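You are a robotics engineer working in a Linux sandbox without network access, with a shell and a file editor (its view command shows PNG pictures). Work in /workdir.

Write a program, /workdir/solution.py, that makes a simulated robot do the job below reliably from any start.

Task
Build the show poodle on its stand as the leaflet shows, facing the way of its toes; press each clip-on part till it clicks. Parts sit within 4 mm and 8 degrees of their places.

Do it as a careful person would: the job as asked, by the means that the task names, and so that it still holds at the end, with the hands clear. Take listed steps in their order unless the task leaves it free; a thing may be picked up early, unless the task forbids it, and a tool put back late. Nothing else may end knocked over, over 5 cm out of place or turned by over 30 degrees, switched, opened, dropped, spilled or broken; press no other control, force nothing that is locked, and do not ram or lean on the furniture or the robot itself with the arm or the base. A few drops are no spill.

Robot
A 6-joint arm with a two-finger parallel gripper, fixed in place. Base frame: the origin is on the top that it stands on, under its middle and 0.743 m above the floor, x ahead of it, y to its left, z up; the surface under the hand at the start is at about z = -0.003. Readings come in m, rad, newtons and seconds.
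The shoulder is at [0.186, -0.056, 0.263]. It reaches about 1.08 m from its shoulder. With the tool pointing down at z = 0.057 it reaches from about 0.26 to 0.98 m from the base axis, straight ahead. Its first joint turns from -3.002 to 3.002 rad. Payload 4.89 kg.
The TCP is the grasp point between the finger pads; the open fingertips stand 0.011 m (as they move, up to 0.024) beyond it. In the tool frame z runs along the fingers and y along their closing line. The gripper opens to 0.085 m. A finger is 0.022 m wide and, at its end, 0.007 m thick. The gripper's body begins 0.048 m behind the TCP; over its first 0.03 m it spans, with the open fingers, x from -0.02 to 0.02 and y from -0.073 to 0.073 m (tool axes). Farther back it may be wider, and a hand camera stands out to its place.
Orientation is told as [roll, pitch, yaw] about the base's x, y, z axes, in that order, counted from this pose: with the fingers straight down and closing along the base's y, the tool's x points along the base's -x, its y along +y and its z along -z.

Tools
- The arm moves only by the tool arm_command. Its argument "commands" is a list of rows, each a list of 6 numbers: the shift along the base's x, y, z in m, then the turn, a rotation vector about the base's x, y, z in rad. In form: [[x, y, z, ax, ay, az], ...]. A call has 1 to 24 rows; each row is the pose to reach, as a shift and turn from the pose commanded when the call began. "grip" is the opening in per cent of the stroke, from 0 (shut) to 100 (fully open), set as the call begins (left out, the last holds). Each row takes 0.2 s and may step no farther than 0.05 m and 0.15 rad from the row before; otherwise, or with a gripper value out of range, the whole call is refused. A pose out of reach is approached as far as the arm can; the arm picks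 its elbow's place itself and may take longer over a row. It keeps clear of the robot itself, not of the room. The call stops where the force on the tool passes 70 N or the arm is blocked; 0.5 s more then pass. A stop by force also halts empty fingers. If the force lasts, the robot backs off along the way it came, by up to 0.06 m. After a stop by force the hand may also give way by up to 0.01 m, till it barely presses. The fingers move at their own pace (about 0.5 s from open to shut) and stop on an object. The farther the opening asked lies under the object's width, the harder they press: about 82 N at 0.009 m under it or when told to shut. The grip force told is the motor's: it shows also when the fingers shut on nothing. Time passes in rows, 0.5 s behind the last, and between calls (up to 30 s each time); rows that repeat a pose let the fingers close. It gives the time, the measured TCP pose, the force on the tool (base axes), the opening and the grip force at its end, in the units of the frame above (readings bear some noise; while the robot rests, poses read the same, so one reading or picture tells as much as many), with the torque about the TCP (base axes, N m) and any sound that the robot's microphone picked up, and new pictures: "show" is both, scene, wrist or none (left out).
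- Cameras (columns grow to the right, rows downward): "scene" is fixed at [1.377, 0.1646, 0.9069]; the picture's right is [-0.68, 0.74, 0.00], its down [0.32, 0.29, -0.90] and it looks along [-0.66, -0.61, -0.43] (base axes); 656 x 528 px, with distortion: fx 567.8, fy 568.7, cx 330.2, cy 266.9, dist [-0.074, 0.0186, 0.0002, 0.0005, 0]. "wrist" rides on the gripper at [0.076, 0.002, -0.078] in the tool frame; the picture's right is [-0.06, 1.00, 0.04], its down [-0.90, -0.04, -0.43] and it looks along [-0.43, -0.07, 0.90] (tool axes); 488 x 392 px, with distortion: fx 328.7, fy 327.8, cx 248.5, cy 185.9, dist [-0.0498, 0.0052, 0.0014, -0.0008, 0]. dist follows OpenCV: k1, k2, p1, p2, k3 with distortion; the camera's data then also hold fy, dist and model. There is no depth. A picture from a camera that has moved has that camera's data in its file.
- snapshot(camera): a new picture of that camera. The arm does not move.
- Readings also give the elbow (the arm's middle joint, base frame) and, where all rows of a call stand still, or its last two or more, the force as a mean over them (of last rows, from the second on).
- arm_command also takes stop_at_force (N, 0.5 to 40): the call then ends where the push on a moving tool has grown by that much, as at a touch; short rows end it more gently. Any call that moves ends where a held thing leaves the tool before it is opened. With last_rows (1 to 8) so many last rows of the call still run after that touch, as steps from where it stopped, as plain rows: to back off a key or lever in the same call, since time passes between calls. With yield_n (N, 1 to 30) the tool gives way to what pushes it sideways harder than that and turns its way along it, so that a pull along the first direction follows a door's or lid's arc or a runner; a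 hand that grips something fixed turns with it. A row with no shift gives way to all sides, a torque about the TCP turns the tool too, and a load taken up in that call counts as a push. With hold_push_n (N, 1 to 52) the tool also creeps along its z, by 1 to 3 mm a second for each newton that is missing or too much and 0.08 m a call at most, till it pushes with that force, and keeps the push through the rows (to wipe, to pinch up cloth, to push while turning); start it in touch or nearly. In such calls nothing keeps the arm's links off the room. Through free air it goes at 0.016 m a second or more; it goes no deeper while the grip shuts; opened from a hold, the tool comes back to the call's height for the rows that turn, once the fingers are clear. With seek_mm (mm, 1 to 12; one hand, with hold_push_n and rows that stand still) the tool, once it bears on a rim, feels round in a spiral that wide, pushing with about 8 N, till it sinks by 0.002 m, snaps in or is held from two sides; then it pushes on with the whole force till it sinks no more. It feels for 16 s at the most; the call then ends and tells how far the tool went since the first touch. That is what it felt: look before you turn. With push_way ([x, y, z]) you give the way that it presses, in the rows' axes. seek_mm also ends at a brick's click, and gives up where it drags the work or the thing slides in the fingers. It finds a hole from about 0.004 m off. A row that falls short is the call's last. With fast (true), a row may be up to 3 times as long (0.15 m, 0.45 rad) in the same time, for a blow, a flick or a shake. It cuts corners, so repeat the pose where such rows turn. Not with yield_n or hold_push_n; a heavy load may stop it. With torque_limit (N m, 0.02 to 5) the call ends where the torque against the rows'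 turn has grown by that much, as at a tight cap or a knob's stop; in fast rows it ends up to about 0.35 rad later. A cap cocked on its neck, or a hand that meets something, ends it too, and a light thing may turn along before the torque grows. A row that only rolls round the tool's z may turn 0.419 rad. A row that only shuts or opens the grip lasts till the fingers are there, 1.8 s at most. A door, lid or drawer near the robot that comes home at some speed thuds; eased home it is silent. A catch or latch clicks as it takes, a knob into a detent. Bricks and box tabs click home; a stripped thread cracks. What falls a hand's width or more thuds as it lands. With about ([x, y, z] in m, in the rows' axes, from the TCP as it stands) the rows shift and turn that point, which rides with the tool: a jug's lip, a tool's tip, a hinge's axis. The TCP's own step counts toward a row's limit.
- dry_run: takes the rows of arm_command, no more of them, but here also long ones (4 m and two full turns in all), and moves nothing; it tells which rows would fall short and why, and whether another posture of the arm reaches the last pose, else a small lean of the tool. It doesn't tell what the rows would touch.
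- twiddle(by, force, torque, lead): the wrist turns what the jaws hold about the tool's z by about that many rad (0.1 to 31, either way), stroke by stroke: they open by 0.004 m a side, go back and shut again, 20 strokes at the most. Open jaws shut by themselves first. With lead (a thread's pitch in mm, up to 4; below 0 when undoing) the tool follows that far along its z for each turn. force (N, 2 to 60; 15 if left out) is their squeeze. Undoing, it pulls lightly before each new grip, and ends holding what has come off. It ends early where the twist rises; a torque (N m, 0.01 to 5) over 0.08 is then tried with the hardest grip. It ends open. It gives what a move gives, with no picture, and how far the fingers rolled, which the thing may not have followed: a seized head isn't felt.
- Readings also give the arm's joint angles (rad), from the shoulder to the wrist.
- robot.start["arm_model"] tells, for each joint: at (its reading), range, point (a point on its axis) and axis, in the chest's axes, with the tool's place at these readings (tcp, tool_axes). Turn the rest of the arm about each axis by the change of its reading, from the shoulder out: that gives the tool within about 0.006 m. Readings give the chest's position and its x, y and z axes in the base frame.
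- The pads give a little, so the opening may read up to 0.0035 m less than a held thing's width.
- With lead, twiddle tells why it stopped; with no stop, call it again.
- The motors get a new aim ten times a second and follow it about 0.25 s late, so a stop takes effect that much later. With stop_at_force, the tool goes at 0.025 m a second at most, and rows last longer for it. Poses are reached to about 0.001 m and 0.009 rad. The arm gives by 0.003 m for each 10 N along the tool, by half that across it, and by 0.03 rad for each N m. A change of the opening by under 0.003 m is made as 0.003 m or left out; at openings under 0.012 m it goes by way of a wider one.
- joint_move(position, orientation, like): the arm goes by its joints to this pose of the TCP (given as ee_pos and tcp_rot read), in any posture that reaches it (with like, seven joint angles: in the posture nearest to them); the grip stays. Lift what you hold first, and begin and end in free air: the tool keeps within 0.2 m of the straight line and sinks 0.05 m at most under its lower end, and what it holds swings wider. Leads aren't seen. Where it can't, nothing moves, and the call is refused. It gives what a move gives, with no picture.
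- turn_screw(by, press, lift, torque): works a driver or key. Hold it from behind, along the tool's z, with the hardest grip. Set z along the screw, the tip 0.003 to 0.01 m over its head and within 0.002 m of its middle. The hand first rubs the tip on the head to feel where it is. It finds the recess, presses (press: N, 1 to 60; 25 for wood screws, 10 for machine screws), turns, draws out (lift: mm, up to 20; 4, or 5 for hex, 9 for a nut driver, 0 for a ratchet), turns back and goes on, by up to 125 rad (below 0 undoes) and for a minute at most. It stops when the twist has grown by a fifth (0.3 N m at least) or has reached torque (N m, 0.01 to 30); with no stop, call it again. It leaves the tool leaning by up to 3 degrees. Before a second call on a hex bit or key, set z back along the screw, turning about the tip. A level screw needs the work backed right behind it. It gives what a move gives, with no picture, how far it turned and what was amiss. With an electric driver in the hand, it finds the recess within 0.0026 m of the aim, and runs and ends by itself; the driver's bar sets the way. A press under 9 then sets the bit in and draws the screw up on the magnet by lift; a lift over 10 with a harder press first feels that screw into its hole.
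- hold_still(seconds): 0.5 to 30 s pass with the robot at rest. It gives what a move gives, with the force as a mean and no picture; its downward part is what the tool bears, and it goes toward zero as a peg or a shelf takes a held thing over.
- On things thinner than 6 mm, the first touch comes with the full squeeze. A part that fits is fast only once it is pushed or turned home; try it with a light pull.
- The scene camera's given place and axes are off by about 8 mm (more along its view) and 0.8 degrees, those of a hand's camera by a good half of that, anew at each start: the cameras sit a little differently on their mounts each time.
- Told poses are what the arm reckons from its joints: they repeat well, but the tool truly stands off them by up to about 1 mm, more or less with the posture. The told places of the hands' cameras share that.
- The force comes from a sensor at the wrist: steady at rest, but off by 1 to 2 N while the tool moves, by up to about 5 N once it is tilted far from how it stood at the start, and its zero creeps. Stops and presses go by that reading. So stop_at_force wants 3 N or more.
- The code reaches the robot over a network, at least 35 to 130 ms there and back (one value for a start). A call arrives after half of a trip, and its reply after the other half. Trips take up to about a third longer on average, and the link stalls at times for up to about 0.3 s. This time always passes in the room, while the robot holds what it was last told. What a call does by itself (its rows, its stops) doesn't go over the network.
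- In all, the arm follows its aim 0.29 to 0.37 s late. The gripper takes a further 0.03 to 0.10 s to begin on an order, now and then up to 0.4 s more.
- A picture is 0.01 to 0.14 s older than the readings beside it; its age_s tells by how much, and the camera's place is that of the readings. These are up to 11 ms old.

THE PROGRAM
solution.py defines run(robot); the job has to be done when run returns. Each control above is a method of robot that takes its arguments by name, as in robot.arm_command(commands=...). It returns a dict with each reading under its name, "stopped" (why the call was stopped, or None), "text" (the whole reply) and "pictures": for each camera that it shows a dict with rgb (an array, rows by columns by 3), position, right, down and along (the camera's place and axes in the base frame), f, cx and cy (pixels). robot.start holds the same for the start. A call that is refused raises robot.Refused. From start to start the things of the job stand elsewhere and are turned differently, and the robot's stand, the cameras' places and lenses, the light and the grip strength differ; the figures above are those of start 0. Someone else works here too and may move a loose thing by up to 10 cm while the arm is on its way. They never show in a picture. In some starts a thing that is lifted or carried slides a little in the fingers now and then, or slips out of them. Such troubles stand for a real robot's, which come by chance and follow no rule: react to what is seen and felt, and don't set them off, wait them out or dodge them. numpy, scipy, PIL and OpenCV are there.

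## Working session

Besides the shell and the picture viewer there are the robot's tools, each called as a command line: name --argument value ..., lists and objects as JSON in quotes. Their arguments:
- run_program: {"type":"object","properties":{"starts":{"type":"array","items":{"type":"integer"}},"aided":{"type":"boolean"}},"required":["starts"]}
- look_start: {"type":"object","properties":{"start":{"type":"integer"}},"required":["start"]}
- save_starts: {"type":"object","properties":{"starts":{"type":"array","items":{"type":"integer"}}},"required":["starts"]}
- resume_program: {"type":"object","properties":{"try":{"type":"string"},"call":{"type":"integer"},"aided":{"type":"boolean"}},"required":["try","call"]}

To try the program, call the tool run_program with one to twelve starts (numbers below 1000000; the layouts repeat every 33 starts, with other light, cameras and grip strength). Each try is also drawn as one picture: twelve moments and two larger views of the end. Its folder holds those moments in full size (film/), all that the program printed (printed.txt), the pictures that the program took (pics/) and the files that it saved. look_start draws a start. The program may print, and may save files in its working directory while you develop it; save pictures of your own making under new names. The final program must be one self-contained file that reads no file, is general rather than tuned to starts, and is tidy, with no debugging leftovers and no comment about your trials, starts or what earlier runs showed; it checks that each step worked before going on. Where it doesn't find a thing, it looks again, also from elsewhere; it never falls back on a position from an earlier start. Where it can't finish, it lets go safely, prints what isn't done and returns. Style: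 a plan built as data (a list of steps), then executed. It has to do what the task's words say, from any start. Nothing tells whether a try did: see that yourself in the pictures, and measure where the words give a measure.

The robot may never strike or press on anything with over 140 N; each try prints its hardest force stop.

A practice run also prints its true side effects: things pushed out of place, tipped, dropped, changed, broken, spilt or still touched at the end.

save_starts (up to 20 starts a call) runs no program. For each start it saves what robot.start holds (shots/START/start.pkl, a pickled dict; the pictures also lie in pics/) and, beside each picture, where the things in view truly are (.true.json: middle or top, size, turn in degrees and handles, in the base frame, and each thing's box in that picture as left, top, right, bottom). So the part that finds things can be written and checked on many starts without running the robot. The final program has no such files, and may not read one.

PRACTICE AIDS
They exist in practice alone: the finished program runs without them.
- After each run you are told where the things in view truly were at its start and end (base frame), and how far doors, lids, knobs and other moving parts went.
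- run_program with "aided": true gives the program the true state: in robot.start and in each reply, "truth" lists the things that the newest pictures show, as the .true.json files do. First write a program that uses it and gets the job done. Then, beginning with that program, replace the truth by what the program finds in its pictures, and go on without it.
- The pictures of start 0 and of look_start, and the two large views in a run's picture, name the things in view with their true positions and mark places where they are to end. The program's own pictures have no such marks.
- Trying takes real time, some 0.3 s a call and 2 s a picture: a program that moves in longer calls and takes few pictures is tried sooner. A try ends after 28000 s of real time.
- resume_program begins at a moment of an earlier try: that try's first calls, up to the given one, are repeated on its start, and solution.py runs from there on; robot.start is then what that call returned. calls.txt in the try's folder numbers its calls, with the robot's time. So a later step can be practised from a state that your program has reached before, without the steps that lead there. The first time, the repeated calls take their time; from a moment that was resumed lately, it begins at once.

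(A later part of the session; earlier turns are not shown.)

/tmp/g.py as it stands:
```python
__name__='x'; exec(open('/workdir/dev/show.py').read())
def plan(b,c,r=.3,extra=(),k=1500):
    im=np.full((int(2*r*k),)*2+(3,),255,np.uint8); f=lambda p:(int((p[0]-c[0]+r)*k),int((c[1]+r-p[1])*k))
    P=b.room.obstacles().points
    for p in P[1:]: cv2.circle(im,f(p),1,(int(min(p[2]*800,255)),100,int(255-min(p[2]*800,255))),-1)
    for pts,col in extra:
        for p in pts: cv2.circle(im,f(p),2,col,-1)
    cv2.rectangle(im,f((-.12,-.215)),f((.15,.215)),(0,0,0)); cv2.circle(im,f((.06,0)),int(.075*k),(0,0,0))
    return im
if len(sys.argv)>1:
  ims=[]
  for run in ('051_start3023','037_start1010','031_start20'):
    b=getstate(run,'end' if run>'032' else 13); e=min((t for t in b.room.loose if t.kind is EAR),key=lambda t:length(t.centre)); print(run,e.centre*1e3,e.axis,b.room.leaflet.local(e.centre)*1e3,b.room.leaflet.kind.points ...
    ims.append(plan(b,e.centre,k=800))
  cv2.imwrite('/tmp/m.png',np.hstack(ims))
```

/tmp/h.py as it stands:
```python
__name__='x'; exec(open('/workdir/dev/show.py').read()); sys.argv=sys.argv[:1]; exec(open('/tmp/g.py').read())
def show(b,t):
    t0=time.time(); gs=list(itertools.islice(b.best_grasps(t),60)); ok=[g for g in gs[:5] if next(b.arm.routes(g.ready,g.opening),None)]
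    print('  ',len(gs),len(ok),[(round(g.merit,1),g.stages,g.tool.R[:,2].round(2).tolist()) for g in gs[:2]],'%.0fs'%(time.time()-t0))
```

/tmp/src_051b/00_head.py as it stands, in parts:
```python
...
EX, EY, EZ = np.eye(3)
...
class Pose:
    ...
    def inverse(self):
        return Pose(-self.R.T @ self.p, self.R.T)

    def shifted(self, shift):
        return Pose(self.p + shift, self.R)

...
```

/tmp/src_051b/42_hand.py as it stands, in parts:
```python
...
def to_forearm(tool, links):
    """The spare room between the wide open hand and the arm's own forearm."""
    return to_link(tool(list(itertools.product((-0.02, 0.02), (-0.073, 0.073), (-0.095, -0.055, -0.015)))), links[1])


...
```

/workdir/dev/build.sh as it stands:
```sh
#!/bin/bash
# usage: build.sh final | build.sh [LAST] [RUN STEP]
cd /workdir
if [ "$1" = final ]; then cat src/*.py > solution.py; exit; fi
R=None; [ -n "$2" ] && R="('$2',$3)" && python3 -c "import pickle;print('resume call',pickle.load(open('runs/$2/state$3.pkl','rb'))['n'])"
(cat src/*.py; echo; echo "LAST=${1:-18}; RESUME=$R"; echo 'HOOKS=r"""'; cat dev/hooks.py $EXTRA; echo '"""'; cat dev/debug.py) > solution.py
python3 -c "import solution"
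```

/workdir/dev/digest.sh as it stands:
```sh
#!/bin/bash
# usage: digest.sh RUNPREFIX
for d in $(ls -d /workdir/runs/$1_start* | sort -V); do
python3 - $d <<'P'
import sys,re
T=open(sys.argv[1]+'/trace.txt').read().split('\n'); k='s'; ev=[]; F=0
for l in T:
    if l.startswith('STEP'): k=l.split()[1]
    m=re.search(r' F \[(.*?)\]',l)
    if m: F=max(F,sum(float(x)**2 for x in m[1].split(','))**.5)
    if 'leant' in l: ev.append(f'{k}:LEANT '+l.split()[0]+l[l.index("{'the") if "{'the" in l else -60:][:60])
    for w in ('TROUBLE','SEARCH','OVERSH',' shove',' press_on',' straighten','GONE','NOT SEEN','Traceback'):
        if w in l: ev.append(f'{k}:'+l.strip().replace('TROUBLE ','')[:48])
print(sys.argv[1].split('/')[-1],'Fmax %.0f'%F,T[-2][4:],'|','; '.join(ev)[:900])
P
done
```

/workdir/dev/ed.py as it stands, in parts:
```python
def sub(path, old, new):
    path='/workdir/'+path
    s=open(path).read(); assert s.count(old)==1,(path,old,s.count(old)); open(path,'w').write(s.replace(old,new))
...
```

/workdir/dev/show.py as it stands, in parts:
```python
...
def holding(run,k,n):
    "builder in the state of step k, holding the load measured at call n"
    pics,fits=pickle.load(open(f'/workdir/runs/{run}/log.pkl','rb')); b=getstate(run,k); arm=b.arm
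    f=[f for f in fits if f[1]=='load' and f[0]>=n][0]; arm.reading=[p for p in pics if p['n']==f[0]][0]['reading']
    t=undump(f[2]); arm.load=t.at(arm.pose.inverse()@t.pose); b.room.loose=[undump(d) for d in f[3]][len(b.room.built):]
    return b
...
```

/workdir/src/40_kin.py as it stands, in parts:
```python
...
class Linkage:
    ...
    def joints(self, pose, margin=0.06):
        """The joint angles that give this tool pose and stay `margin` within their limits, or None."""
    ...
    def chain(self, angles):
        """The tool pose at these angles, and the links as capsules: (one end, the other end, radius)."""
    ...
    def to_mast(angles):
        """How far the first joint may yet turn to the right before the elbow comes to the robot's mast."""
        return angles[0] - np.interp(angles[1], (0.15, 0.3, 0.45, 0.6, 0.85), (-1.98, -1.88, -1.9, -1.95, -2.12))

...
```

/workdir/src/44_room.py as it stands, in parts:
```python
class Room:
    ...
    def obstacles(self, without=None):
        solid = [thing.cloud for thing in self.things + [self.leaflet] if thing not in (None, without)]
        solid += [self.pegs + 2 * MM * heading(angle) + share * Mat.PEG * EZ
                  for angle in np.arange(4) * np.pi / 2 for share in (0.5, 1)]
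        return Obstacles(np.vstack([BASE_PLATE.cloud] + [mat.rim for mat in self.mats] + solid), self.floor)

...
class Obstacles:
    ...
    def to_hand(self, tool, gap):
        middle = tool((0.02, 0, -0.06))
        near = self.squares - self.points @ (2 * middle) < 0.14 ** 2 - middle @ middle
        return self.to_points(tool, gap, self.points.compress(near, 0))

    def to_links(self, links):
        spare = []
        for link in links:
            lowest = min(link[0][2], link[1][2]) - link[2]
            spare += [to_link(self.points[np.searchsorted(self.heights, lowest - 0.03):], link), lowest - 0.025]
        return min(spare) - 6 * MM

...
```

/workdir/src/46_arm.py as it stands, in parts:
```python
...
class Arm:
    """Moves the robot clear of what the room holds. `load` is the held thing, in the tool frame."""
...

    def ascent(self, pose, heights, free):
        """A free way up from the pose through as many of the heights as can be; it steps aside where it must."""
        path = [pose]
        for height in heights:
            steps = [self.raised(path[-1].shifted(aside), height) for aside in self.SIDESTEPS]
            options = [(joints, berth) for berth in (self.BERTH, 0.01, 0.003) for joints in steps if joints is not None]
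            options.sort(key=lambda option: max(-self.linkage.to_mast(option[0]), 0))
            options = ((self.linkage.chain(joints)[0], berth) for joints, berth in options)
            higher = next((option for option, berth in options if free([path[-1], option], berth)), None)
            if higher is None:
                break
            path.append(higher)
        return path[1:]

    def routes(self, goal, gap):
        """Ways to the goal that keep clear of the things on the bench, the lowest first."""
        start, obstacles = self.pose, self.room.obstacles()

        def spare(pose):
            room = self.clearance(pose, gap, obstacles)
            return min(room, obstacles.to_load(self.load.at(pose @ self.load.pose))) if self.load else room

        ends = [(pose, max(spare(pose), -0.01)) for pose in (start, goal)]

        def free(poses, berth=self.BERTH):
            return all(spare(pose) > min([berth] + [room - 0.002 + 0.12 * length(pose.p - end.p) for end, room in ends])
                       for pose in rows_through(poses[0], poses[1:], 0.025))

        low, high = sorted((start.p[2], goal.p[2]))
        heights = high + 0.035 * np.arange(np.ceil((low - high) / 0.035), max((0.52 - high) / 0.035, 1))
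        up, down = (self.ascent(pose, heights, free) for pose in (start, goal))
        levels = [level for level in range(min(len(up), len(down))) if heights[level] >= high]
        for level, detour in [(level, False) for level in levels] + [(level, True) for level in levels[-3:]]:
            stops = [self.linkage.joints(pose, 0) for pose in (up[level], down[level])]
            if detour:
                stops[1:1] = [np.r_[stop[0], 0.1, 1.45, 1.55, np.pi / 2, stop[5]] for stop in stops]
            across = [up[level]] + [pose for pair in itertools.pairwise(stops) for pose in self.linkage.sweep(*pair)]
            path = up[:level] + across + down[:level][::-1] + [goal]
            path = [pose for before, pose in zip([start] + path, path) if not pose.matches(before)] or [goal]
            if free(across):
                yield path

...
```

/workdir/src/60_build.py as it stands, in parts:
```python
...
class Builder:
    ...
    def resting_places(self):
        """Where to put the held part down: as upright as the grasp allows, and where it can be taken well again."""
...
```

```bash
cd /workdir && cat > /tmp/j.py <<'E'
exec(open('/tmp/h.py').read())
b=holding('052_start3023','end',984); arm=b.arm; O=b.room.obstacles()
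print(arm.pose.p,arm.pose.R[:,2],arm.joints,arm.linkage.to_mast(arm.joints),arm.gap)
def det(tool,gap):
    j=arm.linkage.joints(tool,0)
    if j is None: return None
    links=arm.linkage.chain(j)[1]
    return [round(x*1e3,1) for x in (O.to_hand(tool,gap),O.to_links(links),to_forearm(tool,links))],j.round(2),arm.linkage.joints(tool,.025) is not None
for dz in np.arange(-.03,.15,.015): print(round(dz,3),det(arm.pose.shifted(dz*EZ),arm.gap))
for pose,op in itertools.islice(b.resting_places(),4):
    above=pose.shifted(0.025*EZ)@arm.load.pose.inverse(); print(pose.p,pose.R[:,2],above.R[:,2],next(arm.routes(above,arm.gap),None) is not None)
_a=Arm.ascent
def asc(self,*a):
    r=_a(self,*a); print([(p.p*1e3).round() for p in r]); return r
Arm.ascent=asc; next(arm.routes(above,arm.gap),None)
E
python3 /tmp/j.py
```

```text
[ 0.07 -0.27  0.07] [-0.35  0.18 -0.92] [-1.71  0.21  2.65  2.72  1.95 -0.68] 0.22848704272494724 0.0215
-0.03 ([np.float64(3.7), np.float64(29.4), np.float64(117.2)], array([-1.71,  0.36,  2.65,  2.87,  1.95, -0.68]), True)
-0.015 ([np.float64(2.5), np.float64(31.8), np.float64(117.2)], array([-1.71,  0.28,  2.65,  2.8 ,  1.95, -0.68]), True)
0.0 ([np.float64(2.6), np.float64(34.6), np.float64(117.2)], array([-1.71,  0.21,  2.65,  2.72,  1.95, -0.68]), True)
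0.015 ([np.float64(1.7), np.float64(38.1), np.float64(117.2)], array([-1.71,  0.14,  2.64,  2.64,  1.95, -0.68]), True)
0.03 ([np.float64(4.4), np.float64(42.2), np.float64(117.2)], array([-1.71,  0.07,  2.63,  2.56,  1.95, -0.68]), True)
0.045 ([np.float64(3.6), np.float64(46.7), np.float64(117.2)], array([-1.71,  0.01,  2.61,  2.48,  1.95, -0.68]), True)
0.06 ([np.float64(5.7), np.float64(51.4), np.float64(117.2)], array([-1.71, -0.05,  2.6 ,  2.41,  1.95, -0.68]), True)
0.075 ([np.float64(6.3), np.float64(56.5), np.float64(117.2)], array([-1.71, -0.1 ,  2.58,  2.34,  1.95, -0.68]), True)
0.09 ([np.float64(5.1), np.float64(61.9), np.float64(117.2)], array([-1.71, -0.15,  2.56,  2.27,  1.95, -0.68]), True)
0.105 ([np.float64(7.4), np.float64(67.7), np.float64(117.2)], array([-1.71, -0.2 ,  2.53,  2.2 ,  1.95, -0.68]), True)
0.12 ([np.float64(6.2), np.float64(73.4), np.float64(117.2)], array([-1.71, -0.24,  2.51,  2.14,  1.95, -0.68]), True)
0.135 ([np.float64(7.7), np.float64(79.6), np.float64(117.2)], array([-1.71, -0.27,  2.49,  2.07,  1.95, -0.68]), True)
[ 0.36 -0.33  0.02] [0.97 0.25 0.03] [-0.47 -0.01 -0.89] False
[ 0.36 -0.34  0.02] [0.8  0.6  0.03] [-0.43 -0.19 -0.89] False
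[ 0.37 -0.34  0.02] [0.51 0.86 0.03] [-0.32 -0.33 -0.89] False
[ 0.38 -0.34  0.02] [0.14 0.99 0.03] [-0.17 -0.43 -0.89] False
[array([  67., -271.,   66.])]
[array([ 384., -316.,   66.]), array([ 384., -316.,  101.]), array([ 384., -316.,  136.]), array([ 384., -316.,  171.]), array([ 384., -316.,  206.]), array([ 384., -316.,  241.]), array([ 384., -316.,  276.]), array([ 384., -316.,  311.]), array([ 384., -316.,  346.]), array([ 384., -316.,  381.]), array([ 384., -316.,  416.]), array([ 384., -316.,  451.]), array([ 384., -316.,  486.])]
```

```bash
cd /workdir && python3 - <<'E'
exec(open('/workdir/dev/ed.py').read())
a='src/46_arm.py'
sub(a,"def ascent(self, pose, heights, free):","def ascent(self, pose, heights, free, berths):")
sub(a,"for berth in (self.BERTH, 0.01, 0.003) for joints","for berth in berths for joints")
sub(a,"        up, down = (self.ascent(pose, heights, free) for pose in (start, goal))\n","""        up = self.ascent(start, heights, free, (self.BERTH, 0.01, 0.003, 0.001, -0.002))  # there has to be a way out
        down = self.ascent(goal, heights, free, (self.BERTH, 0.01, 0.003))
""")
E
sed -i '/^for dz/d' /tmp/j.py; python3 /tmp/j.py | cut -c1-400; dev/build.sh 18 051_start3023 13
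```

```text
[ 0.07 -0.27  0.07] [-0.35  0.18 -0.92] [-1.71  0.21  2.65  2.72  1.95 -0.68] 0.22848704272494724 0.0215
[ 0.36 -0.33  0.02] [0.97 0.25 0.03] [-0.47 -0.01 -0.89] True
[ 0.36 -0.34  0.02] [0.8  0.6  0.03] [-0.43 -0.19 -0.89] True
[ 0.37 -0.34  0.02] [0.51 0.86 0.03] [-0.32 -0.33 -0.89] True
[ 0.38 -0.34  0.02] [0.14 0.99 0.03] [-0.17 -0.43 -0.89] True
[array([  67., -271.,   66.]), array([  67., -271.,  101.]), array([  92., -271.,  136.]), array([ 117., -271.,  171.]), array([ 117., -271.,  206.]), array([ 117., -271.,  241.]), array([ 117., -271.,  276.]), array([ 117., -271.,  311.]), array([ 117., -271.,  346.]), array([ 117., -271.,  381.]), array([ 117., -271.,  416.]), array([ 117., -271.,  451.]), array([ 117., -271.,  486.])]
[array([ 384., -316.,   66.]), array([ 384., -316.,  101.]), array([ 384., -316.,  136.]), array([ 384., -316.,  171.]), array([ 384., -316.,  206.]), array([ 384., -316.,  241.]), array([ 384., -316.,  276.]), array([ 384., -316.,  311.]), array([ 384., -316.,  346.]), array([ 384., -316.,  381.]), array([ 384., -316.,  416.]), array([ 384., -316.,  451.]), array([ 384., -316.,  486.])]
resume call 907
```

resume_program --try "051_start3023" --call 907 --aided true

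```text
start 3023: the program ran to its end; ended at 2068 s after 362 calls; force stops 0; side effects: none; picture: runs/053_start3023/film.png
truly, at the start (base frame, m): poodle stand middle [0.253, -0.53, 0.039], turned 80.0 degrees; ankle cuff middle [0.199, -0.824, 0.02], turned 73.0 degrees; ankle cuff middle [0.247, -0.954, 0.012], turned 33.0 degrees; ankle cuff middle [0.291, -0.375, 0.02], turned -68.0 degrees; ankle cuff middle [0.292, -0.691, 0.02], turned -14.0 degrees; poodle body middle [0.367, -0.814, 0.065], turned 107.0 degrees; poodle neck middle [0.305, -0.268, 0.028], turned 66.0 degrees; mane ring middle [0.292, -0.21, 0.017], turned -62.0 degrees; model collar middle [0.271, -0.309, 0.012], turned 157.0 degrees; foreleg middle [0.157, -0.676, 0.016], turned 169.0 degrees; foreleg middle [-0.018, -0.824, 0.008], turned -107.0 degrees; hind leg middle [0.123, -0.869, 0.02], turned 143.0 degrees; hind leg middle [0.182, -0.752, 0.02], turned -136.0 degrees; poodle head middle [0.388, -0.276, 0.032], turned -52.0 degrees; poodle ear middle [0.061, -0.269, 0.01], turned 139.0 degrees; poodle ear middle [0.409, -0.198, 0.018], turned -117.0 degrees
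truly, at the end (base frame, m): poodle stand middle [0.253, -0.529, 0.039], turned 79.0 degrees; ankle cuff middle [0.246, -0.469, 0.045], turned 42.0 degrees; ankle cuff middle [0.282, -0.476, 0.045], turned -68.0 degrees; ankle cuff middle [0.225, -0.58, 0.045], turned -126.0 degrees; ankle cuff middle [0.261, -0.587, 0.045], turned 52.0 degrees; poodle body middle [0.253, -0.527, 0.183], turned 79.0 degrees; mane ring middle [0.264, -0.471, 0.193], turned -99.0 degrees; model collar middle [0.264, -0.469, 0.21], turned 119.0 degrees; foreleg middle [0.282, -0.477, 0.098], turned 65.0 degrees; hind leg middle [0.261, -0.587, 0.098], turned -176.0 degrees; poodle head middle [0.268, -0.454, 0.251], turned 78.0 degrees; poodle ear middle [0.228, -0.462, 0.248], turned -18.0 degrees; poodle ear middle [0.301, -0.477, 0.248], turned -26.0 degrees; topknot middle [0.264, -0.469, 0.281], turned 78.0 degrees; poodle tail middle [0.239, -0.597, 0.206], turned 134.0 degrees; tail pompon middle [0.239, -0.597, 0.232], turned -134.0 degrees
The poodle is built, and every clip-on part has clicked.
```

```bash
cd /workdir && cp -r src /tmp/src_053 && dev/build.sh 18
```

```text
(no output)
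```

run_program --starts '[3027,3028,3029,3030,3031,3032,3033,3034,3035,3056,3058,3055]' --aided true

```text
start 3027: the program ran to its end; ended at 1853 s after 1122 calls; force stops 0; side effects: none; picture: runs/054_start3027/film.png
truly, at the start (base frame, m): poodle stand middle [0.621, -0.134, 0.028], turned 4.0 degrees; ankle cuff middle [0.811, -0.417, 0.011], turned 50.0 degrees; ankle cuff middle [0.855, -0.354, 0.011], turned -56.0 degrees; ankle cuff middle [0.782, -0.329, 0.011], turned 74.0 degrees; ankle cuff middle [0.753, -0.276, 0.011], turned 173.0 degrees; poodle body middle [0.891, -0.273, 0.052], turned 116.0 degrees; poodle neck middle [0.475, -0.015, 0.018], turned -63.0 degrees; mane ring middle [0.541, 0.229, 0.009], turned 91.0 degrees; model collar middle [0.584, 0.127, 0.004], turned 107.0 degrees; foreleg middle [0.727, -0.484, 0.0], turned 16.0 degrees; foreleg middle [0.667, -0.27, 0.0], turned -15.0 degrees; hind leg middle [0.762, -0.394, 0.011], turned 42.0 degrees; hind leg middle [0.658, -0.434, 0.004], turned -101.0 degrees; poodle head middle [0.479, 0.081, 0.022], turned 142.0 degrees; poodle ear middle [0.361, -0.005, 0.002], turned 172.0 degrees; poodle ear middle [0.434, 0.029, 0.016], turned -19.0 degrees
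truly, at the end (base frame, m): poodle stand middle [0.621, -0.134, 0.028], turned 4.0 degrees; ankle cuff middle [0.671, -0.114, 0.034], turned 30.0 degrees; ankle cuff middle [0.673, -0.147, 0.034], turned 13.0 degrees; ankle cuff middle [0.571, -0.154, 0.034], turned 44.0 degrees; ankle cuff middle [0.569, -0.121, 0.034], turned 163.0 degrees; poodle body middle [0.622, -0.133, 0.159], turned 4.0 degrees; poodle neck middle [0.674, -0.129, 0.178], turned 6.0 degrees; mane ring middle [0.674, -0.129, 0.168], turned 44.0 degrees; model collar middle [0.673, -0.129, 0.184], turned 95.0 degrees; foreleg middle [0.671, -0.113, 0.082], turned 82.0 degrees; foreleg middle [0.673, -0.147, 0.082], turned 88.0 degrees; hind leg middle [0.571, -0.154, 0.082], turned -99.0 degrees; hind leg middle [0.569, -0.121, 0.082], turned 87.0 degrees; poodle head middle [0.689, -0.129, 0.221], turned 5.0 degrees; poodle ear middle [0.677, -0.163, 0.218], turned -163.0 degrees; poodle ear middle [0.671, -0.097, 0.219], turned -62.0 degrees
The poodle is built, and every clip-on part has clicked.

start 3028: the program ran to its end; ended at 2048 s after 1125 calls; force stops 0; side effects: none; picture: runs/054_start3028/film.png
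truly, at the start (base frame, m): poodle stand middle [0.506, -0.432, 0.038], turned 101.0 degrees; ankle cuff middle [0.71, -0.717, 0.019], turned 122.0 degrees; ankle cuff middle [0.528, -0.779, 0.019], turned -178.0 degrees; ankle cuff middle [0.531, -0.045, 0.019], turned 51.0 degrees; ankle cuff middle [0.67, -0.6, 0.019], turned -164.0 degrees; poodle body middle [0.641, -0.821, 0.061], turned -83.0 degrees; poodle neck middle [0.616, -0.059, 0.018], turned 176.0 degrees; mane ring middle [0.368, -0.068, 0.016], turned -164.0 degrees; model collar middle [0.423, -0.182, 0.01], turned -94.0 degrees; foreleg middle [0.463, -0.728, 0.017], turned 64.0 degrees; foreleg middle [0.482, -0.592, 0.016], turned -59.0 degrees; hind leg middle [0.417, -0.721, 0.01], turned 54.0 degrees; hind leg middle [0.428, -0.849, 0.01], turned -178.0 degrees; poodle head middle [0.549, -0.185, 0.031], turned -48.0 degrees; poodle ear middle [0.273, -0.211, 0.008], turned -70.0 degrees; poodle ear middle [0.514, -0.237, 0.024], turned 66.0 degrees
truly, at the end (base frame, m): poodle stand middle [0.506, -0.432, 0.038], turned 102.0 degrees; ankle cuff middle [0.514, -0.371, 0.044], turned -38.0 degrees; ankle cuff middle [0.476, -0.378, 0.044], turned -179.0 degrees; ankle cuff middle [0.499, -0.492, 0.044], turned -27.0 degrees; ankle cuff middle [0.536, -0.485, 0.044], turned 168.0 degrees; poodle body middle [0.506, -0.43, 0.185], turned 102.0 degrees; mane ring middle [0.493, -0.372, 0.196], turned -159.0 degrees; model collar middle [0.493, -0.372, 0.213], turned -98.0 degrees; foreleg middle [0.513, -0.371, 0.098], turned -110.0 degrees; foreleg middle [0.476, -0.379, 0.098], turned -4.0 degrees; hind leg middle [0.537, -0.484, 0.098], turned -12.0 degrees; hind leg middle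 [0.499, -0.492, 0.098], turned 7.0 degrees; poodle head middle [0.491, -0.355, 0.256], turned 102.0 degrees; poodle ear middle [0.531, -0.364, 0.252], turned -90.0 degrees; topknot middle [0.494, -0.372, 0.286], turned -16.0 degrees; poodle tail middle [0.521, -0.502, 0.209], turned -125.0 degrees
The poodle is built, and every clip-on part has clicked.

start 3029: the program ran to its end; ended at 1884 s after 1091 calls; force stops 0; side effects: none; picture: runs/054_start3029/film.png
truly, at the start (base frame, m): poodle stand middle [0.566, -0.378, 0.032], turned -13.0 degrees; ankle cuff middle [0.66, -0.695, 0.013], turned 94.0 degrees; ankle cuff middle [0.534, -0.191, 0.013], turned -9.0 degrees; ankle cuff middle [0.565, -0.59, 0.013], turned -141.0 degrees; ankle cuff middle [0.643, -0.578, 0.013], turned -133.0 degrees; poodle body middle [0.722, -0.617, 0.057], turned 93.0 degrees; poodle neck middle [0.443, -0.101, 0.02], turned -119.0 degrees; mane ring middle [0.435, -0.006, 0.01], turned -119.0 degrees; model collar middle [0.496, 0.023, 0.004], turned -59.0 degrees; foreleg middle [0.316, -0.672, 0.0], turned 170.0 degrees; foreleg middle [0.47, -0.668, 0.006], turned 145.0 degrees; hind leg middle [0.404, -0.635, 0.004], turned -109.0 degrees; hind leg middle [0.539, -0.755, 0.014], turned 175.0 degrees; poodle head middle [0.569, -0.062, 0.025], turned -12.0 degrees; poodle ear middle [0.292, -0.133, 0.002], turned -175.0 degrees; poodle ear middle [0.617, -0.142, 0.01], turned 170.0 degrees
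truly, at the end (base frame, m): poodle stand middle [0.566, -0.378, 0.032], turned -13.0 degrees; ankle cuff middle [0.617, -0.409, 0.037], turned 165.0 degrees; ankle cuff middle [0.515, -0.347, 0.037], turned -14.0 degrees; ankle cuff middle [0.508, -0.383, 0.037], turned -131.0 degrees; ankle cuff middle [0.625, -0.372, 0.037], turned -68.0 degrees; poodle body middle [0.567, -0.378, 0.175], turned -13.0 degrees; mane ring middle [0.624, -0.391, 0.186], turned -120.0 degrees; model collar middle [0.624, -0.391, 0.203], turned -91.0 degrees; foreleg middle [0.626, -0.372, 0.09], turned 70.0 degrees; foreleg middle [0.617, -0.408, 0.09], turned 143.0 degrees; hind leg middle [0.515, -0.347, 0.09], turned -54.0 degrees; hind leg middle [0.507, -0.383, 0.09], turned 80.0 degrees; poodle head middle [0.64, -0.395, 0.244], turned -13.0 degrees; poodle ear middle [0.632, -0.355, 0.241], turned 4.0 degrees; poodle ear middle [0.616, -0.427, 0.24], turned 102.0 degrees; topknot middle [0.624, -0.392, 0.273], turned -173.0 degrees
The poodle is built, and every clip-on part has clicked.

start 3030: the program ran to its end; ended at 2142 s after 1175 calls; force stops 0; side effects: none; picture: runs/054_start3030/film.png
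truly, at the start (base frame, m): poodle stand middle [0.637, 0.013, 0.033], turned -63.0 degrees; ankle cuff middle [0.917, -0.065, 0.014], turned 57.0 degrees; ankle cuff middle [0.745, -0.131, 0.014], turned 178.0 degrees; ankle cuff middle [0.84, -0.27, 0.014], turned -85.0 degrees; ankle cuff middle [0.887, -0.021, 0.014], turned -145.0 degrees; poodle body middle [1.004, -0.199, 0.055], turned -2.0 degrees; poodle neck middle [0.41, 0.171, 0.021], turned 42.0 degrees; mane ring middle [0.406, 0.285, 0.011], turned -134.0 degrees; model collar middle [0.556, 0.287, 0.005], turned 176.0 degrees; foreleg middle [0.762, -0.249, 0.009], turned -170.0 degrees; foreleg middle [0.782, -0.203, 0.009], turned -138.0 degrees; hind leg middle [0.797, -0.324, 0.013], turned 67.0 degrees; poodle head middle [0.503, 0.228, 0.026], turned 122.0 degrees; poodle ear middle [0.336, 0.141, 0.003], turned -50.0 degrees; poodle ear middle [0.448, 0.123, 0.019], turned -155.0 degrees; topknot middle [0.622, 0.298, 0.014], turned -13.0 degrees
truly, at the end (base frame, m): poodle stand middle [0.637, 0.013, 0.033], turned -63.0 degrees; ankle cuff middle [0.679, -0.03, 0.039], turned 17.0 degrees; ankle cuff middle [0.627, 0.073, 0.039], turned -167.0 degrees; ankle cuff middle [0.594, 0.056, 0.039], turned -114.0 degrees; ankle cuff middle [0.645, -0.047, 0.039], turned -111.0 degrees; poodle body middle [0.637, 0.012, 0.178], turned -63.0 degrees; poodle neck middle [0.663, -0.041, 0.2], turned 58.0 degrees; mane ring middle [0.663, -0.042, 0.189], turned -166.0 degrees; model collar middle [0.663, -0.041, 0.207], turned 165.0 degrees; foreleg middle [0.646, -0.047, 0.092], turned 13.0 degrees; foreleg middle [0.679, -0.03, 0.092], turned 26.0 degrees; hind leg middle [0.628, 0.073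, 0.092], turned 89.0 degrees; hind leg middle [0.594, 0.056, 0.092], turned -50.0 degrees; poodle head middle [0.671, -0.056, 0.248], turned -63.0 degrees; poodle ear middle [0.63, -0.058, 0.245], turned 59.0 degrees; poodle ear middle [0.697, -0.024, 0.245], turned 9.0 degrees
The poodle is built, and every clip-on part has clicked.

start 3031: the program ran to its end; ended at 2040 s after 1143 calls; force stops 0; side effects: none; picture: runs/054_start3031/film.png
truly, at the start (base frame, m): poodle stand middle [0.474, -0.352, 0.04], turned 105.0 degrees; ankle cuff middle [0.695, -0.656, 0.021], turned -30.0 degrees; ankle cuff middle [0.566, -0.605, 0.021], turned -41.0 degrees; ankle cuff middle [0.518, -0.593, 0.021], turned -140.0 degrees; ankle cuff middle [0.49, -0.513, 0.021], turned 91.0 degrees; poodle body middle [0.658, -0.51, 0.062], turned 25.0 degrees; poodle neck middle [0.627, -0.166, 0.029], turned 174.0 degrees; mane ring middle [0.569, 0.029, 0.018], turned 142.0 degrees; model collar middle [0.492, 0.019, 0.013], turned 66.0 degrees; foreleg middle [0.485, -0.641, 0.017], turned -86.0 degrees; foreleg middle [0.522, -0.721, 0.018], turned -39.0 degrees; hind leg middle [0.361, -0.788, 0.013], turned 172.0 degrees; hind leg middle [0.467, -0.575, 0.021], turned 149.0 degrees; poodle head middle [0.466, -0.132, 0.033], turned 74.0 degrees; poodle ear middle [0.241, -0.057, 0.011], turned 42.0 degrees; poodle ear middle [0.446, -0.031, 0.019], turned -110.0 degrees
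truly, at the end (base frame, m): poodle stand middle [0.473, -0.352, 0.04], turned 105.0 degrees; ankle cuff middle [0.477, -0.293, 0.046], turned -125.0 degrees; ankle cuff middle [0.441, -0.302, 0.046], turned -100.0 degrees; ankle cuff middle [0.505, -0.402, 0.046], turned -117.0 degrees; ankle cuff middle [0.47, -0.411, 0.046], turned 67.0 degrees; poodle body middle [0.472, -0.35, 0.183], turned 105.0 degrees; poodle neck middle [0.457, -0.294, 0.204], turned 165.0 degrees; mane ring middle [0.457, -0.294, 0.193], turned 139.0 degrees; model collar middle [0.458, -0.294, 0.21], turned 51.0 degrees; foreleg middle [0.441, -0.302, 0.098], turned -56.0 degrees; foreleg middle [0.477, -0.293, 0.098], turned 178.0 degrees; hind leg middle [0.506, -0.402, 0.098], turned 164.0 degrees; hind leg middle [0.47, -0.411, 0.098], turned -174.0 degrees; poodle head middle [0.453, -0.279, 0.251], turned 105.0 degrees; poodle ear middle [0.493, -0.285, 0.248], turned 158.0 degrees; poodle ear middle [0.422, -0.304, 0.248], turned 8.0 degrees
The poodle is built, and every clip-on part has clicked.

start 3032: the program ran to its end; ended at 1859 s after 1071 calls; force stops 0; side effects: none; picture: runs/054_start3032/film.png
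truly, at the start (base frame, m): poodle stand middle [0.414, 0.52, 0.033], turned 109.0 degrees; ankle cuff middle [0.796, 0.685, 0.006], turned -99.0 degrees; ankle cuff middle [0.707, 0.617, 0.014], turned -74.0 degrees; ankle cuff middle [0.709, 0.704, 0.014], turned -18.0 degrees; ankle cuff middle [0.076, 0.408, 0.014], turned 98.0 degrees; poodle body middle [0.571, 0.715, 0.054], turned 82.0 degrees; poodle neck middle [0.009, 0.461, 0.021], turned 1.0 degrees; mane ring middle [0.026, 0.53, 0.011], turned -33.0 degrees; model collar middle [0.117, 0.604, 0.006], turned 92.0 degrees; foreleg middle [0.636, 0.484, 0.012], turned 110.0 degrees; foreleg middle [0.766, 0.423, 0.002], turned 55.0 degrees; hind leg middle [0.555, 0.463, 0.014], turned 160.0 degrees; hind leg middle [0.721, 0.385, 0.006], turned -1.0 degrees; poodle head middle [0.118, 0.478, 0.026], turned -58.0 degrees; poodle ear middle [0.216, 0.446, 0.012], turned -111.0 degrees; poodle ear middle [0.118, 0.401, 0.019], turned -2.0 degrees
truly, at the end (base frame, m): poodle stand middle [0.414, 0.52, 0.033], turned 109.0 degrees; ankle cuff middle [0.414, 0.578, 0.038], turned 67.0 degrees; ankle cuff middle [0.449, 0.473, 0.038], turned -93.0 degrees; ankle cuff middle [0.379, 0.566, 0.038], turned -75.0 degrees; ankle cuff middle [0.415, 0.462, 0.038], turned 99.0 degrees; poodle body middle [0.414, 0.521, 0.173], turned 108.0 degrees; poodle neck middle [0.396, 0.575, 0.193], turned -86.0 degrees; mane ring middle [0.396, 0.575, 0.183], turned -72.0 degrees; model collar middle [0.396, 0.574, 0.2], turned 45.0 degrees; foreleg middle [0.379, 0.566, 0.09], turned -2.0 degrees; foreleg middle [0.414, 0.578, 0.09], turned -4.0 degrees; hind leg middle [0.415, 0.462, 0.09], turned 160.0 degrees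; hind leg middle [0.449, 0.473, 0.09], turned 57.0 degrees; poodle head middle [0.39, 0.59, 0.241], turned 111.0 degrees; poodle ear middle [0.43, 0.588, 0.238], turned -110.0 degrees; poodle ear middle [0.362, 0.562, 0.238], turned -178.0 degrees
The poodle is built, and every clip-on part has clicked.

start 3033: the program ran to its end; ended at 1864 s after 1091 calls; force stops 0; side effects: none; picture: runs/054_start3033/film.png
truly, at the start (base frame, m): poodle stand middle [0.633, -0.057, 0.032], turned -123.0 degrees; ankle cuff middle [0.959, -0.393, 0.008], turned 130.0 degrees; ankle cuff middle [0.869, -0.467, 0.008], turned 77.0 degrees; ankle cuff middle [0.738, -0.304, 0.015], turned -43.0 degrees; poodle body middle [0.879, -0.253, 0.056], turned -51.0 degrees; poodle neck middle [0.434, 0.169, 0.022], turned 66.0 degrees; mane ring middle [0.501, 0.206, 0.012], turned -134.0 degrees; model collar middle [0.6, 0.187, 0.0], turned 21.0 degrees; foreleg middle [0.771, -0.373, 0.012], turned -34.0 degrees; foreleg middle [0.641, -0.432, 0.004], turned 19.0 degrees; hind leg middle [0.823, -0.44, 0.037], turned 56.0 degrees; hind leg middle [0.693, -0.457, 0.008], turned 44.0 degrees; poodle head middle [0.479, 0.052, 0.026], turned 18.0 degrees; poodle ear middle [0.336, -0.023, 0.006], turned 158.0 degrees; poodle ear middle [0.408, 0.115, 0.013], turned 45.0 degrees; topknot middle [0.552, 0.11, 0.015], turned -23.0 degrees
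truly, at the end (base frame, m): poodle stand middle [0.632, -0.056, 0.032], turned -124.0 degrees; ankle cuff middle [0.589, -0.089, 0.038], turned 125.0 degrees; ankle cuff middle [0.646, -0.004, 0.038], turned 174.0 degrees; ankle cuff middle [0.618, -0.109, 0.038], turned 76.0 degrees; ankle cuff middle [0.674, -0.023, 0.038], turned -51.0 degrees; poodle body middle [0.631, -0.057, 0.163], turned -124.0 degrees; mane ring middle [0.602, -0.101, 0.173], turned -159.0 degrees; model collar middle [0.602, -0.101, 0.188], turned -6.0 degrees; foreleg middle [0.589, -0.09, 0.086], turned 170.0 degrees; foreleg middle [0.617, -0.108, 0.086], turned 88.0 degrees; hind leg middle [0.674, -0.023, 0.086], turned 135.0 degrees; hind leg middle [0.646, -0.004, 0.086], turned 148.0 degrees; poodle head middle [0.593, -0.114, 0.226], turned -123.0 degrees; poodle ear middle [0.573, -0.083, 0.223], turned -22.0 degrees; poodle ear middle [0.63, -0.12, 0.223], turned -157.0 degrees; topknot middle [0.601, -0.102, 0.253], turned -84.0 degrees
The poodle is built, and every clip-on part has clicked.

start 3034: the program ran to its end; ended at 2223 s after 1183 calls; force stops 0; side effects: none; picture: runs/054_start3034/film.png
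truly, at the start (base frame, m): poodle stand middle [0.535, -0.272, 0.032], turned -99.0 degrees; ankle cuff middle [0.718, -0.667, 0.008], turned 120.0 degrees; ankle cuff middle [0.64, -0.684, 0.008], turned 148.0 degrees; ankle cuff middle [0.642, -0.578, 0.015], turned 64.0 degrees; ankle cuff middle [0.649, -0.46, 0.015], turned -64.0 degrees; poodle body middle [0.74, -0.466, 0.053], turned -140.0 degrees; poodle neck middle [0.381, -0.056, 0.022], turned 179.0 degrees; mane ring middle [0.586, 0.063, 0.012], turned 179.0 degrees; model collar middle [0.514, 0.01, 0.007], turned 19.0 degrees; foreleg middle [0.529, -0.679, 0.004], turned 10.0 degrees; foreleg middle [0.568, -0.579, 0.011], turned -11.0 degrees; hind leg middle [0.509, -0.549, 0.012], turned -148.0 degrees; hind leg middle [0.477, -0.632, 0.007], turned -100.0 degrees; poodle head middle [0.55, -0.069, 0.026], turned -155.0 degrees; poodle ear middle [0.339, -0.002, 0.006], turned 9.0 degrees; poodle ear middle [0.448, 0.027, 0.02], turned -35.0 degrees
truly, at the end (base frame, m): poodle stand middle [0.535, -0.272, 0.032], turned -99.0 degrees; ankle cuff middle [0.543, -0.326, 0.038], turned -75.0 degrees; ankle cuff middle [0.51, -0.321, 0.038], turned -175.0 degrees; ankle cuff middle [0.526, -0.219, 0.038], turned 167.0 degrees; ankle cuff middle [0.559, -0.224, 0.038], turned -180.0 degrees; poodle body middle [0.535, -0.273, 0.163], turned -98.0 degrees; mane ring middle [0.528, -0.325, 0.173], turned 178.0 degrees; model collar middle [0.528, -0.325, 0.189], turned -15.0 degrees; foreleg middle [0.544, -0.326, 0.086], turned 54.0 degrees; foreleg middle [0.511, -0.321, 0.086], turned 80.0 degrees; hind leg middle [0.526, -0.219, 0.086], turned 68.0 degrees; hind leg middle [0.56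, -0.224, 0.086], turned 75.0 degrees; poodle head middle [0.525, -0.341, 0.227], turned -98.0 degrees; poodle ear middle [0.494, -0.321, 0.223], turned 48.0 degrees; poodle ear middle [0.561, -0.331, 0.224], turned 78.0 degrees; topknot middle [0.527, -0.326, 0.254], turned 145.0 degrees
The poodle is built, and every clip-on part has clicked.

start 3035: the program ran to its end; ended at 2156 s after 1155 calls; force stops 0; side effects: none; picture: runs/054_start3035/film.png
truly, at the start (base frame, m): poodle stand middle [0.44, -0.539, 0.041], turned 93.0 degrees; ankle cuff middle [0.356, -0.191, 0.022], turned -174.0 degrees; ankle cuff middle [0.525, -0.748, 0.022], turned -1.0 degrees; ankle cuff middle [0.414, -0.769, 0.022], turned -162.0 degrees; ankle cuff middle [0.397, -0.719, 0.022], turned 86.0 degrees; poodle body middle [0.513, -0.911, 0.064], turned -15.0 degrees; poodle neck middle [0.392, -0.149, 0.029], turned -55.0 degrees; mane ring middle [0.563, -0.178, 0.019], turned -66.0 degrees; model collar middle [0.629, -0.296, 0.004], turned -130.0 degrees; foreleg middle [0.309, -0.817, 0.017], turned -85.0 degrees; foreleg middle [0.135, -0.864, 0.009], turned -164.0 degrees; hind leg middle [0.139, -0.818, 0.013], turned -138.0 degrees; hind leg middle [0.34, -0.755, 0.021], turned -150.0 degrees; poodle head middle [0.444, -0.287, 0.034], turned 118.0 degrees; poodle ear middle [0.373, -0.418, 0.01], turned -87.0 degrees; poodle ear middle [0.504, -0.319, 0.019], turned 105.0 degrees
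truly, at the end (base frame, m): poodle stand middle [0.44, -0.539, 0.041], turned 93.0 degrees; ankle cuff middle [0.424, -0.598, 0.047], turned -165.0 degrees; ankle cuff middle [0.455, -0.479, 0.047], turned -60.0 degrees; ankle cuff middle [0.417, -0.482, 0.047], turned 164.0 degrees; ankle cuff middle [0.462, -0.596, 0.047], turned 35.0 degrees; poodle body middle [0.439, -0.537, 0.189], turned 93.0 degrees; poodle neck middle [0.436, -0.478, 0.21], turned -134.0 degrees; mane ring middle [0.436, -0.478, 0.2], turned -160.0 degrees; model collar middle [0.437, -0.478, 0.217], turned -133.0 degrees; foreleg middle [0.455, -0.48, 0.101], turned -51.0 degrees; foreleg middle [0.417, -0.482, 0.101], turned -53.0 degrees; hind leg middle [0.462, -0.596, 0.101], turned -161.0 degrees; hind leg middle [0.424, -0.598, 0.101], turned 23.0 degrees; poodle head middle [0.434, -0.46, 0.26], turned 94.0 degrees; poodle ear middle [0.398, -0.48, 0.256], turned 166.0 degrees; poodle ear middle [0.474, -0.475, 0.256], turned -10.0 degrees
The poodle is built, and every clip-on part has clicked.

start 3056: the program ran to its end; ended at 1896 s after 1124 calls; force stops 0; side effects: none; picture: runs/054_start3056/film.png
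truly, at the start (base frame, m): poodle stand middle [0.253, -0.53, 0.039], turned 80.0 degrees; ankle cuff middle [0.199, -0.824, 0.02], turned 73.0 degrees; ankle cuff middle [0.247, -0.954, 0.012], turned 33.0 degrees; ankle cuff middle [0.291, -0.375, 0.02], turned -68.0 degrees; ankle cuff middle [0.292, -0.691, 0.02], turned -14.0 degrees; poodle body middle [0.367, -0.814, 0.065], turned 107.0 degrees; poodle neck middle [0.305, -0.268, 0.028], turned 66.0 degrees; mane ring middle [0.292, -0.21, 0.017], turned -62.0 degrees; model collar middle [0.271, -0.309, 0.012], turned 157.0 degrees; foreleg middle [0.158, -0.677, 0.016], turned -114.0 degrees; foreleg middle [-0.023, -0.824, 0.008], turned -109.0 degrees; hind leg middle [0.126, -0.869, 0.02], turned 86.0 degrees; hind leg middle [0.184, -0.753, 0.02], turned -84.0 degrees; poodle head middle [0.388, -0.276, 0.032], turned -52.0 degrees; poodle ear middle [0.06, -0.269, 0.01], turned 139.0 degrees; poodle ear middle [0.408, -0.198, 0.018], turned -117.0 degrees
truly, at the end (base frame, m): poodle stand middle [0.254, -0.528, 0.039], turned 80.0 degrees; ankle cuff middle [0.246, -0.469, 0.045], turned 126.0 degrees; ankle cuff middle [0.283, -0.475, 0.045], turned -20.0 degrees; ankle cuff middle [0.226, -0.58, 0.045], turned -125.0 degrees; ankle cuff middle [0.262, -0.587, 0.045], turned -36.0 degrees; poodle body middle [0.255, -0.526, 0.183], turned 79.0 degrees; poodle neck middle [0.265, -0.469, 0.204], turned 95.0 degrees; mane ring middle [0.266, -0.47, 0.193], turned -36.0 degrees; model collar middle [0.265, -0.469, 0.21], turned 162.0 degrees; foreleg middle [0.283, -0.476, 0.098], turned -35.0 degrees; foreleg middle [0.246, -0.469, 0.098], turned -68.0 degrees; hind leg middle [0.262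, -0.587, 0.098], turned 172.0 degrees; hind leg middle [0.226, -0.58, 0.098], turned 1.0 degrees; poodle head middle [0.268, -0.453, 0.252], turned 81.0 degrees; poodle ear middle [0.229, -0.463, 0.248], turned 16.0 degrees; poodle ear middle [0.302, -0.475, 0.248], turned -26.0 degrees
The poodle is built, and every clip-on part has clicked.

start 3058: the program ran to its end; ended at 2098 s after 1174 calls; force stops 0; side effects: none; picture: runs/054_start3058/film.png
truly, at the start (base frame, m): poodle stand middle [0.439, -0.431, 0.028], turned 110.0 degrees; ankle cuff middle [0.464, -0.85, 0.003], turned 15.0 degrees; ankle cuff middle [0.587, -0.561, 0.013], turned 32.0 degrees; ankle cuff middle [0.483, -0.671, 0.011], turned -15.0 degrees; ankle cuff middle [0.503, -0.604, 0.011], turned 40.0 degrees; poodle body middle [0.612, -0.651, 0.048], turned -8.0 degrees; poodle neck middle [0.556, -0.17, 0.017], turned -12.0 degrees; mane ring middle [0.488, -0.06, 0.008], turned -158.0 degrees; model collar middle [0.501, -0.145, 0.003], turned -64.0 degrees; foreleg middle [0.318, -0.818, -0.001], turned -63.0 degrees; foreleg middle [0.405, -0.622, 0.007], turned 62.0 degrees; hind leg middle [0.455, -0.787, 0.032], turned 116.0 degrees; hind leg middle [0.312, -0.762, 0.003], turned -100.0 degrees; poodle head middle [0.441, -0.182, 0.021], turned 148.0 degrees; poodle ear middle [0.368, -0.305, 0.001], turned -8.0 degrees; poodle ear middle [0.333, -0.231, 0.009], turned 65.0 degrees
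truly, at the end (base frame, m): poodle stand middle [0.439, -0.43, 0.028], turned 111.0 degrees; ankle cuff middle [0.437, -0.376, 0.033], turned -31.0 degrees; ankle cuff middle [0.405, -0.388, 0.033], turned 102.0 degrees; ankle cuff middle [0.473, -0.472, 0.033], turned -48.0 degrees; ankle cuff middle [0.442, -0.484, 0.033], turned 103.0 degrees; poodle body middle [0.438, -0.429, 0.159], turned 111.0 degrees; mane ring middle [0.419, -0.38, 0.168], turned 178.0 degrees; model collar middle [0.42, -0.379, 0.184], turned -59.0 degrees; foreleg middle [0.405, -0.388, 0.081], turned 25.0 degrees; foreleg middle [0.437, -0.376, 0.081], turned 121.0 degrees; hind leg middle [0.441, -0.484, 0.081], turned 154.0 degrees; hind leg middle [0.473, -0.472, 0.081], turned 31.0 degrees; poodle head middle [0.415, -0.365, 0.221], turned 110.0 degrees; poodle ear middle [0.452, -0.368, 0.217], turned -20.0 degrees; topknot middle [0.42, -0.378, 0.248], turned 77.0 degrees; poodle tail middle [0.367, -0.155, 0.004], turned -19.0 degrees
Not done: tail: there is no place to put it down; still to be fitted: tail, pompom

start 3055: the program ran to its end; ended at 2082 s after 1163 calls; force stops 0; side effects: none; picture: runs/054_start3055/film.png
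truly, at the start (base frame, m): poodle stand middle [0.345, -0.526, 0.031], turned 66.0 degrees; ankle cuff middle [0.416, -0.713, 0.014], turned -97.0 degrees; ankle cuff middle [0.335, -0.799, 0.014], turned 94.0 degrees; ankle cuff middle [0.353, -0.87, 0.014], turned -167.0 degrees; ankle cuff middle [0.367, -0.703, 0.014], turned -130.0 degrees; poodle body middle [0.496, -0.865, 0.051], turned 147.0 degrees; poodle neck middle [0.481, -0.18, 0.02], turned -15.0 degrees; mane ring middle [0.584, -0.231, 0.003], turned 176.0 degrees; model collar middle [0.447, -0.121, 0.006], turned -34.0 degrees; foreleg middle [0.198, -0.85, 0.002], turned 148.0 degrees; foreleg middle [0.273, -0.693, 0.011], turned -108.0 degrees; hind leg middle [0.255, -0.868, 0.014], turned -158.0 degrees; hind leg middle [0.209, -0.788, 0.006], turned -152.0 degrees; poodle head middle [0.413, -0.267, 0.025], turned -117.0 degrees; poodle ear middle [0.294, -0.356, 0.005], turned -88.0 degrees; poodle ear middle [0.401, -0.202, 0.011], turned -60.0 degrees
truly, at the end (base frame, m): poodle stand middle [0.345, -0.526, 0.031], turned 66.0 degrees; ankle cuff middle [0.339, -0.58, 0.036], turned -91.0 degrees; ankle cuff middle [0.349, -0.472, 0.036], turned 51.0 degrees; ankle cuff middle [0.381, -0.485, 0.036], turned 130.0 degrees; ankle cuff middle [0.308, -0.566, 0.036], turned -102.0 degrees; poodle body middle [0.345, -0.524, 0.162], turned 66.0 degrees; mane ring middle [0.368, -0.475, 0.172], turned -136.0 degrees; model collar middle [0.368, -0.475, 0.187], turned -56.0 degrees; foreleg middle [0.35, -0.472, 0.085], turned 104.0 degrees; foreleg middle [0.381, -0.485, 0.085], turned 169.0 degrees; hind leg middle [0.339, -0.58, 0.085], turned -79.0 degrees; hind leg middle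 [0.308, -0.566, 0.085], turned -108.0 degrees; poodle head middle [0.373, -0.462, 0.225], turned 65.0 degrees; poodle ear middle [0.398, -0.49, 0.222], turned -77.0 degrees; poodle ear middle [0.336, -0.462, 0.222], turned 37.0 degrees; topknot middle [0.367, -0.476, 0.252], turned -6.0 degrees
The poodle is built, and every clip-on part has clicked.
```

```bash
cd /workdir; dev/digest.sh 054; awk '/^STEP 16/{f=1} f' runs/054_start3058/trace.txt | grep -v GRASPS | cut -c1-170 | uniq | head -120 | grep -v '^  #'
```

```text
054_start3027 Fmax 37 call 1122 t 1853 cpu 448 | 10:the mane ring slipped out of the fingers; 10:SEARCH mane ring [636.   72.  240.7] 1
054_start3028 Fmax 32 call 1125 t 2048 cpu 537 | 5:it slid in the fingers; 11:it has moved
054_start3029 Fmax 26 call 1091 t 1884 cpu 447 | 9:the neck slipped out of the fingers; 9:SEARCH neck [ 549.7 -230.2  291. ] 1
054_start3030 Fmax 43 call 1175 t 2142 cpu 502 | 3:the ankle cuff slipped out of the fingers; 3:SEARCH ankle cuff [877.2 -23.6 106.7] 1; 4:the hind leg slipped out of the fingers; 4:SEARCH hind leg [790.9 -77.8 133. ] 1; 5:SEARCH hind leg [664.   40.2  -9.6] 15
054_start3031 Fmax 51 call 1143 t 2040 cpu 478 | 
054_start3032 Fmax 48 call 1071 t 1859 cpu 458 | 
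054_start3033 Fmax 32 call 1091 t 1864 cpu 432 | 
054_start3034 Fmax 29 call 1183 t 2223 cpu 532 | 7:the foreleg slipped out of the fingers; 7:SEARCH foreleg [ 676.9 -299.3  192.9] 1; 16:it slid in the fingers
054_start3035 Fmax 32 call 1155 t 2156 cpu 601 | s:OVERSHADOWED ear; s:it slid in the fingers; s:OVERSHADOWED ear; 8:SEARCH body [ 437.5 -537.    -1.8] 15
054_start3055 Fmax 33 call 1163 t 2081 cpu 480 | 7:it slid in the fingers; 16:it slid in the fingers
054_start3056 Fmax 27 call 1124 t 1896 cpu 460 | 1:measure ankle cuff [ 292.6 -689.9   20.5] moved ; 1:SEARCH ankle cuff [ 292.6 -689.9   20.5] 1; 13:shove; 13:shove; 13:SEARCH leaflet [-38.1   5.7  -0.2] [ 0.   0.  -2; 13:there is no way to take it
054_start3058 Fmax 37 call 1174 t 2098 cpu 559 | 1:measure ankle cuff [ 482.4 -671.7   11.1] moved ; 1:SEARCH ankle cuff [ 482.4 -671.7   11.1] 1; 8:the body slipped out of the fingers; 8:SEARCH body [ 529.3 -561.9  198.7] 1; 14:it slid in the fingers; 16:the arm was stopped on its way (stopped in row 1; 16:it slid in the fingers; 16:measure tail [ 508.2 -194.2   19. ] moved [0. 0.; 16:SEARCH tail [ 508.2 -194.2   19. ] 1; 16:it slid in the fingers; 16:it slid in the fingers; 16:it slid in the fingers; 16:there is no place to put it down; 16:there is no place to put it down; 16:there is no place to put it down; 16:there is no place to put it down; 16:there is no place to put it down; 16:there is no place to put it down; 16:there is no place to put it down; 16:there is no place to put it down; 16:there is no place to put it down; 16:there is no place to put it down; 16:tail: there is no place to put it down; 16:there is no place to put 
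STEP 16 tail call 983 t 1705 cpu 425
 measure tail [ 369.3 -116.9    4.2] moved [ 2.4 -0.3  0.4] tilt 91  like 0.99 views 2
 grasp w12.7 o28.7 m-7.2 tilt0 slant91 2
  gap 12.0/77 True
 load d [-0.1  0.3  0.7] base d [-0.1  0.2  0.6] rot [-0.  -0.3  0.2] slant 91.2 agree 0.99 
 fit
 set_down
 load d [-0.4 -0.1 -0.4] base d [-0.4 -0.1 -0.2] rot [ 0.   0.6 -0.1] slant 90.6 agree 0.98 
 let_go
 measure tail [ 400.5 -144.4    3.6] moved [-1.8  0.2 -0.2] tilt 93  like 0.94 views 2
 grasp w12.5 o28.1 m-4.5 tilt25 slant69 1
  gap 9.6/82 True
 load d [-0.   0.3 -2.2] base d [-0.2  0.2 -2.6] rot [ 0.1 -1.   0.3] slant 69.9 agree 0.78 
 fit
 set_down
 load d [ 0.2 -0.   0.5] base d [ 0.2 -0.   0.5] rot [-0.  0. -0.] slant 69.9 agree 0.83 
 let_go
 measure tail [ 404.8 -145.2    3.1] moved [ 1.3 -1.  -3. ] tilt 93  like 0.93 views 2
 grasp w12.6 o28.7 m-7.6 tilt0 slant93 2
  gap 12.0/82 True
 load d [-0.3  0.4  0.7] base d [-0.4  0.5  0.3] rot [0.  1.1 0.2] slant 94.3 agree 0.79 
 fit
 set_down
 load d [ 0.1 -0.1 -0.2] base d [ 0.1 -0.2 -0.2] rot [-0.   0.1 -0.2] slant 94.3 agree 0.91 
 let_go
 measure tail [ 402.2 -147.1    4.5] moved [-1.2 -2.5 -0. ] tilt 90  like 0.99 views 2
 grasp w12.4 o28.4 m-3.4 tilt25 slant66 1
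  gap 10.0/82 True
 load d [ 0.   0.2 -0.3] base d [-0.1  0.1 -0.7] rot [ 0.1 -1.   0.2] slant 67.3 agree 0.79 
 fit
 set_down
 TROUBLE the arm was stopped on its way (stopped in row 18: the held thing left the tool; the commanded pose is now the measured one)
 set_down
 load d [ 0.2 -0.5 -2.4] base d [ 6.  -0.5  5.7] rot [-0.1 26.4 -0.2] slant 40.9 agree 0.35 
 TROUBLE it slid in the fingers
 set_down
 load d [ 0.1 -0.3 -0.7] base d [ 0.2 -0.3 -0.7] rot [0.  0.1 0. ] slant 40.7 agree 0.38 
```

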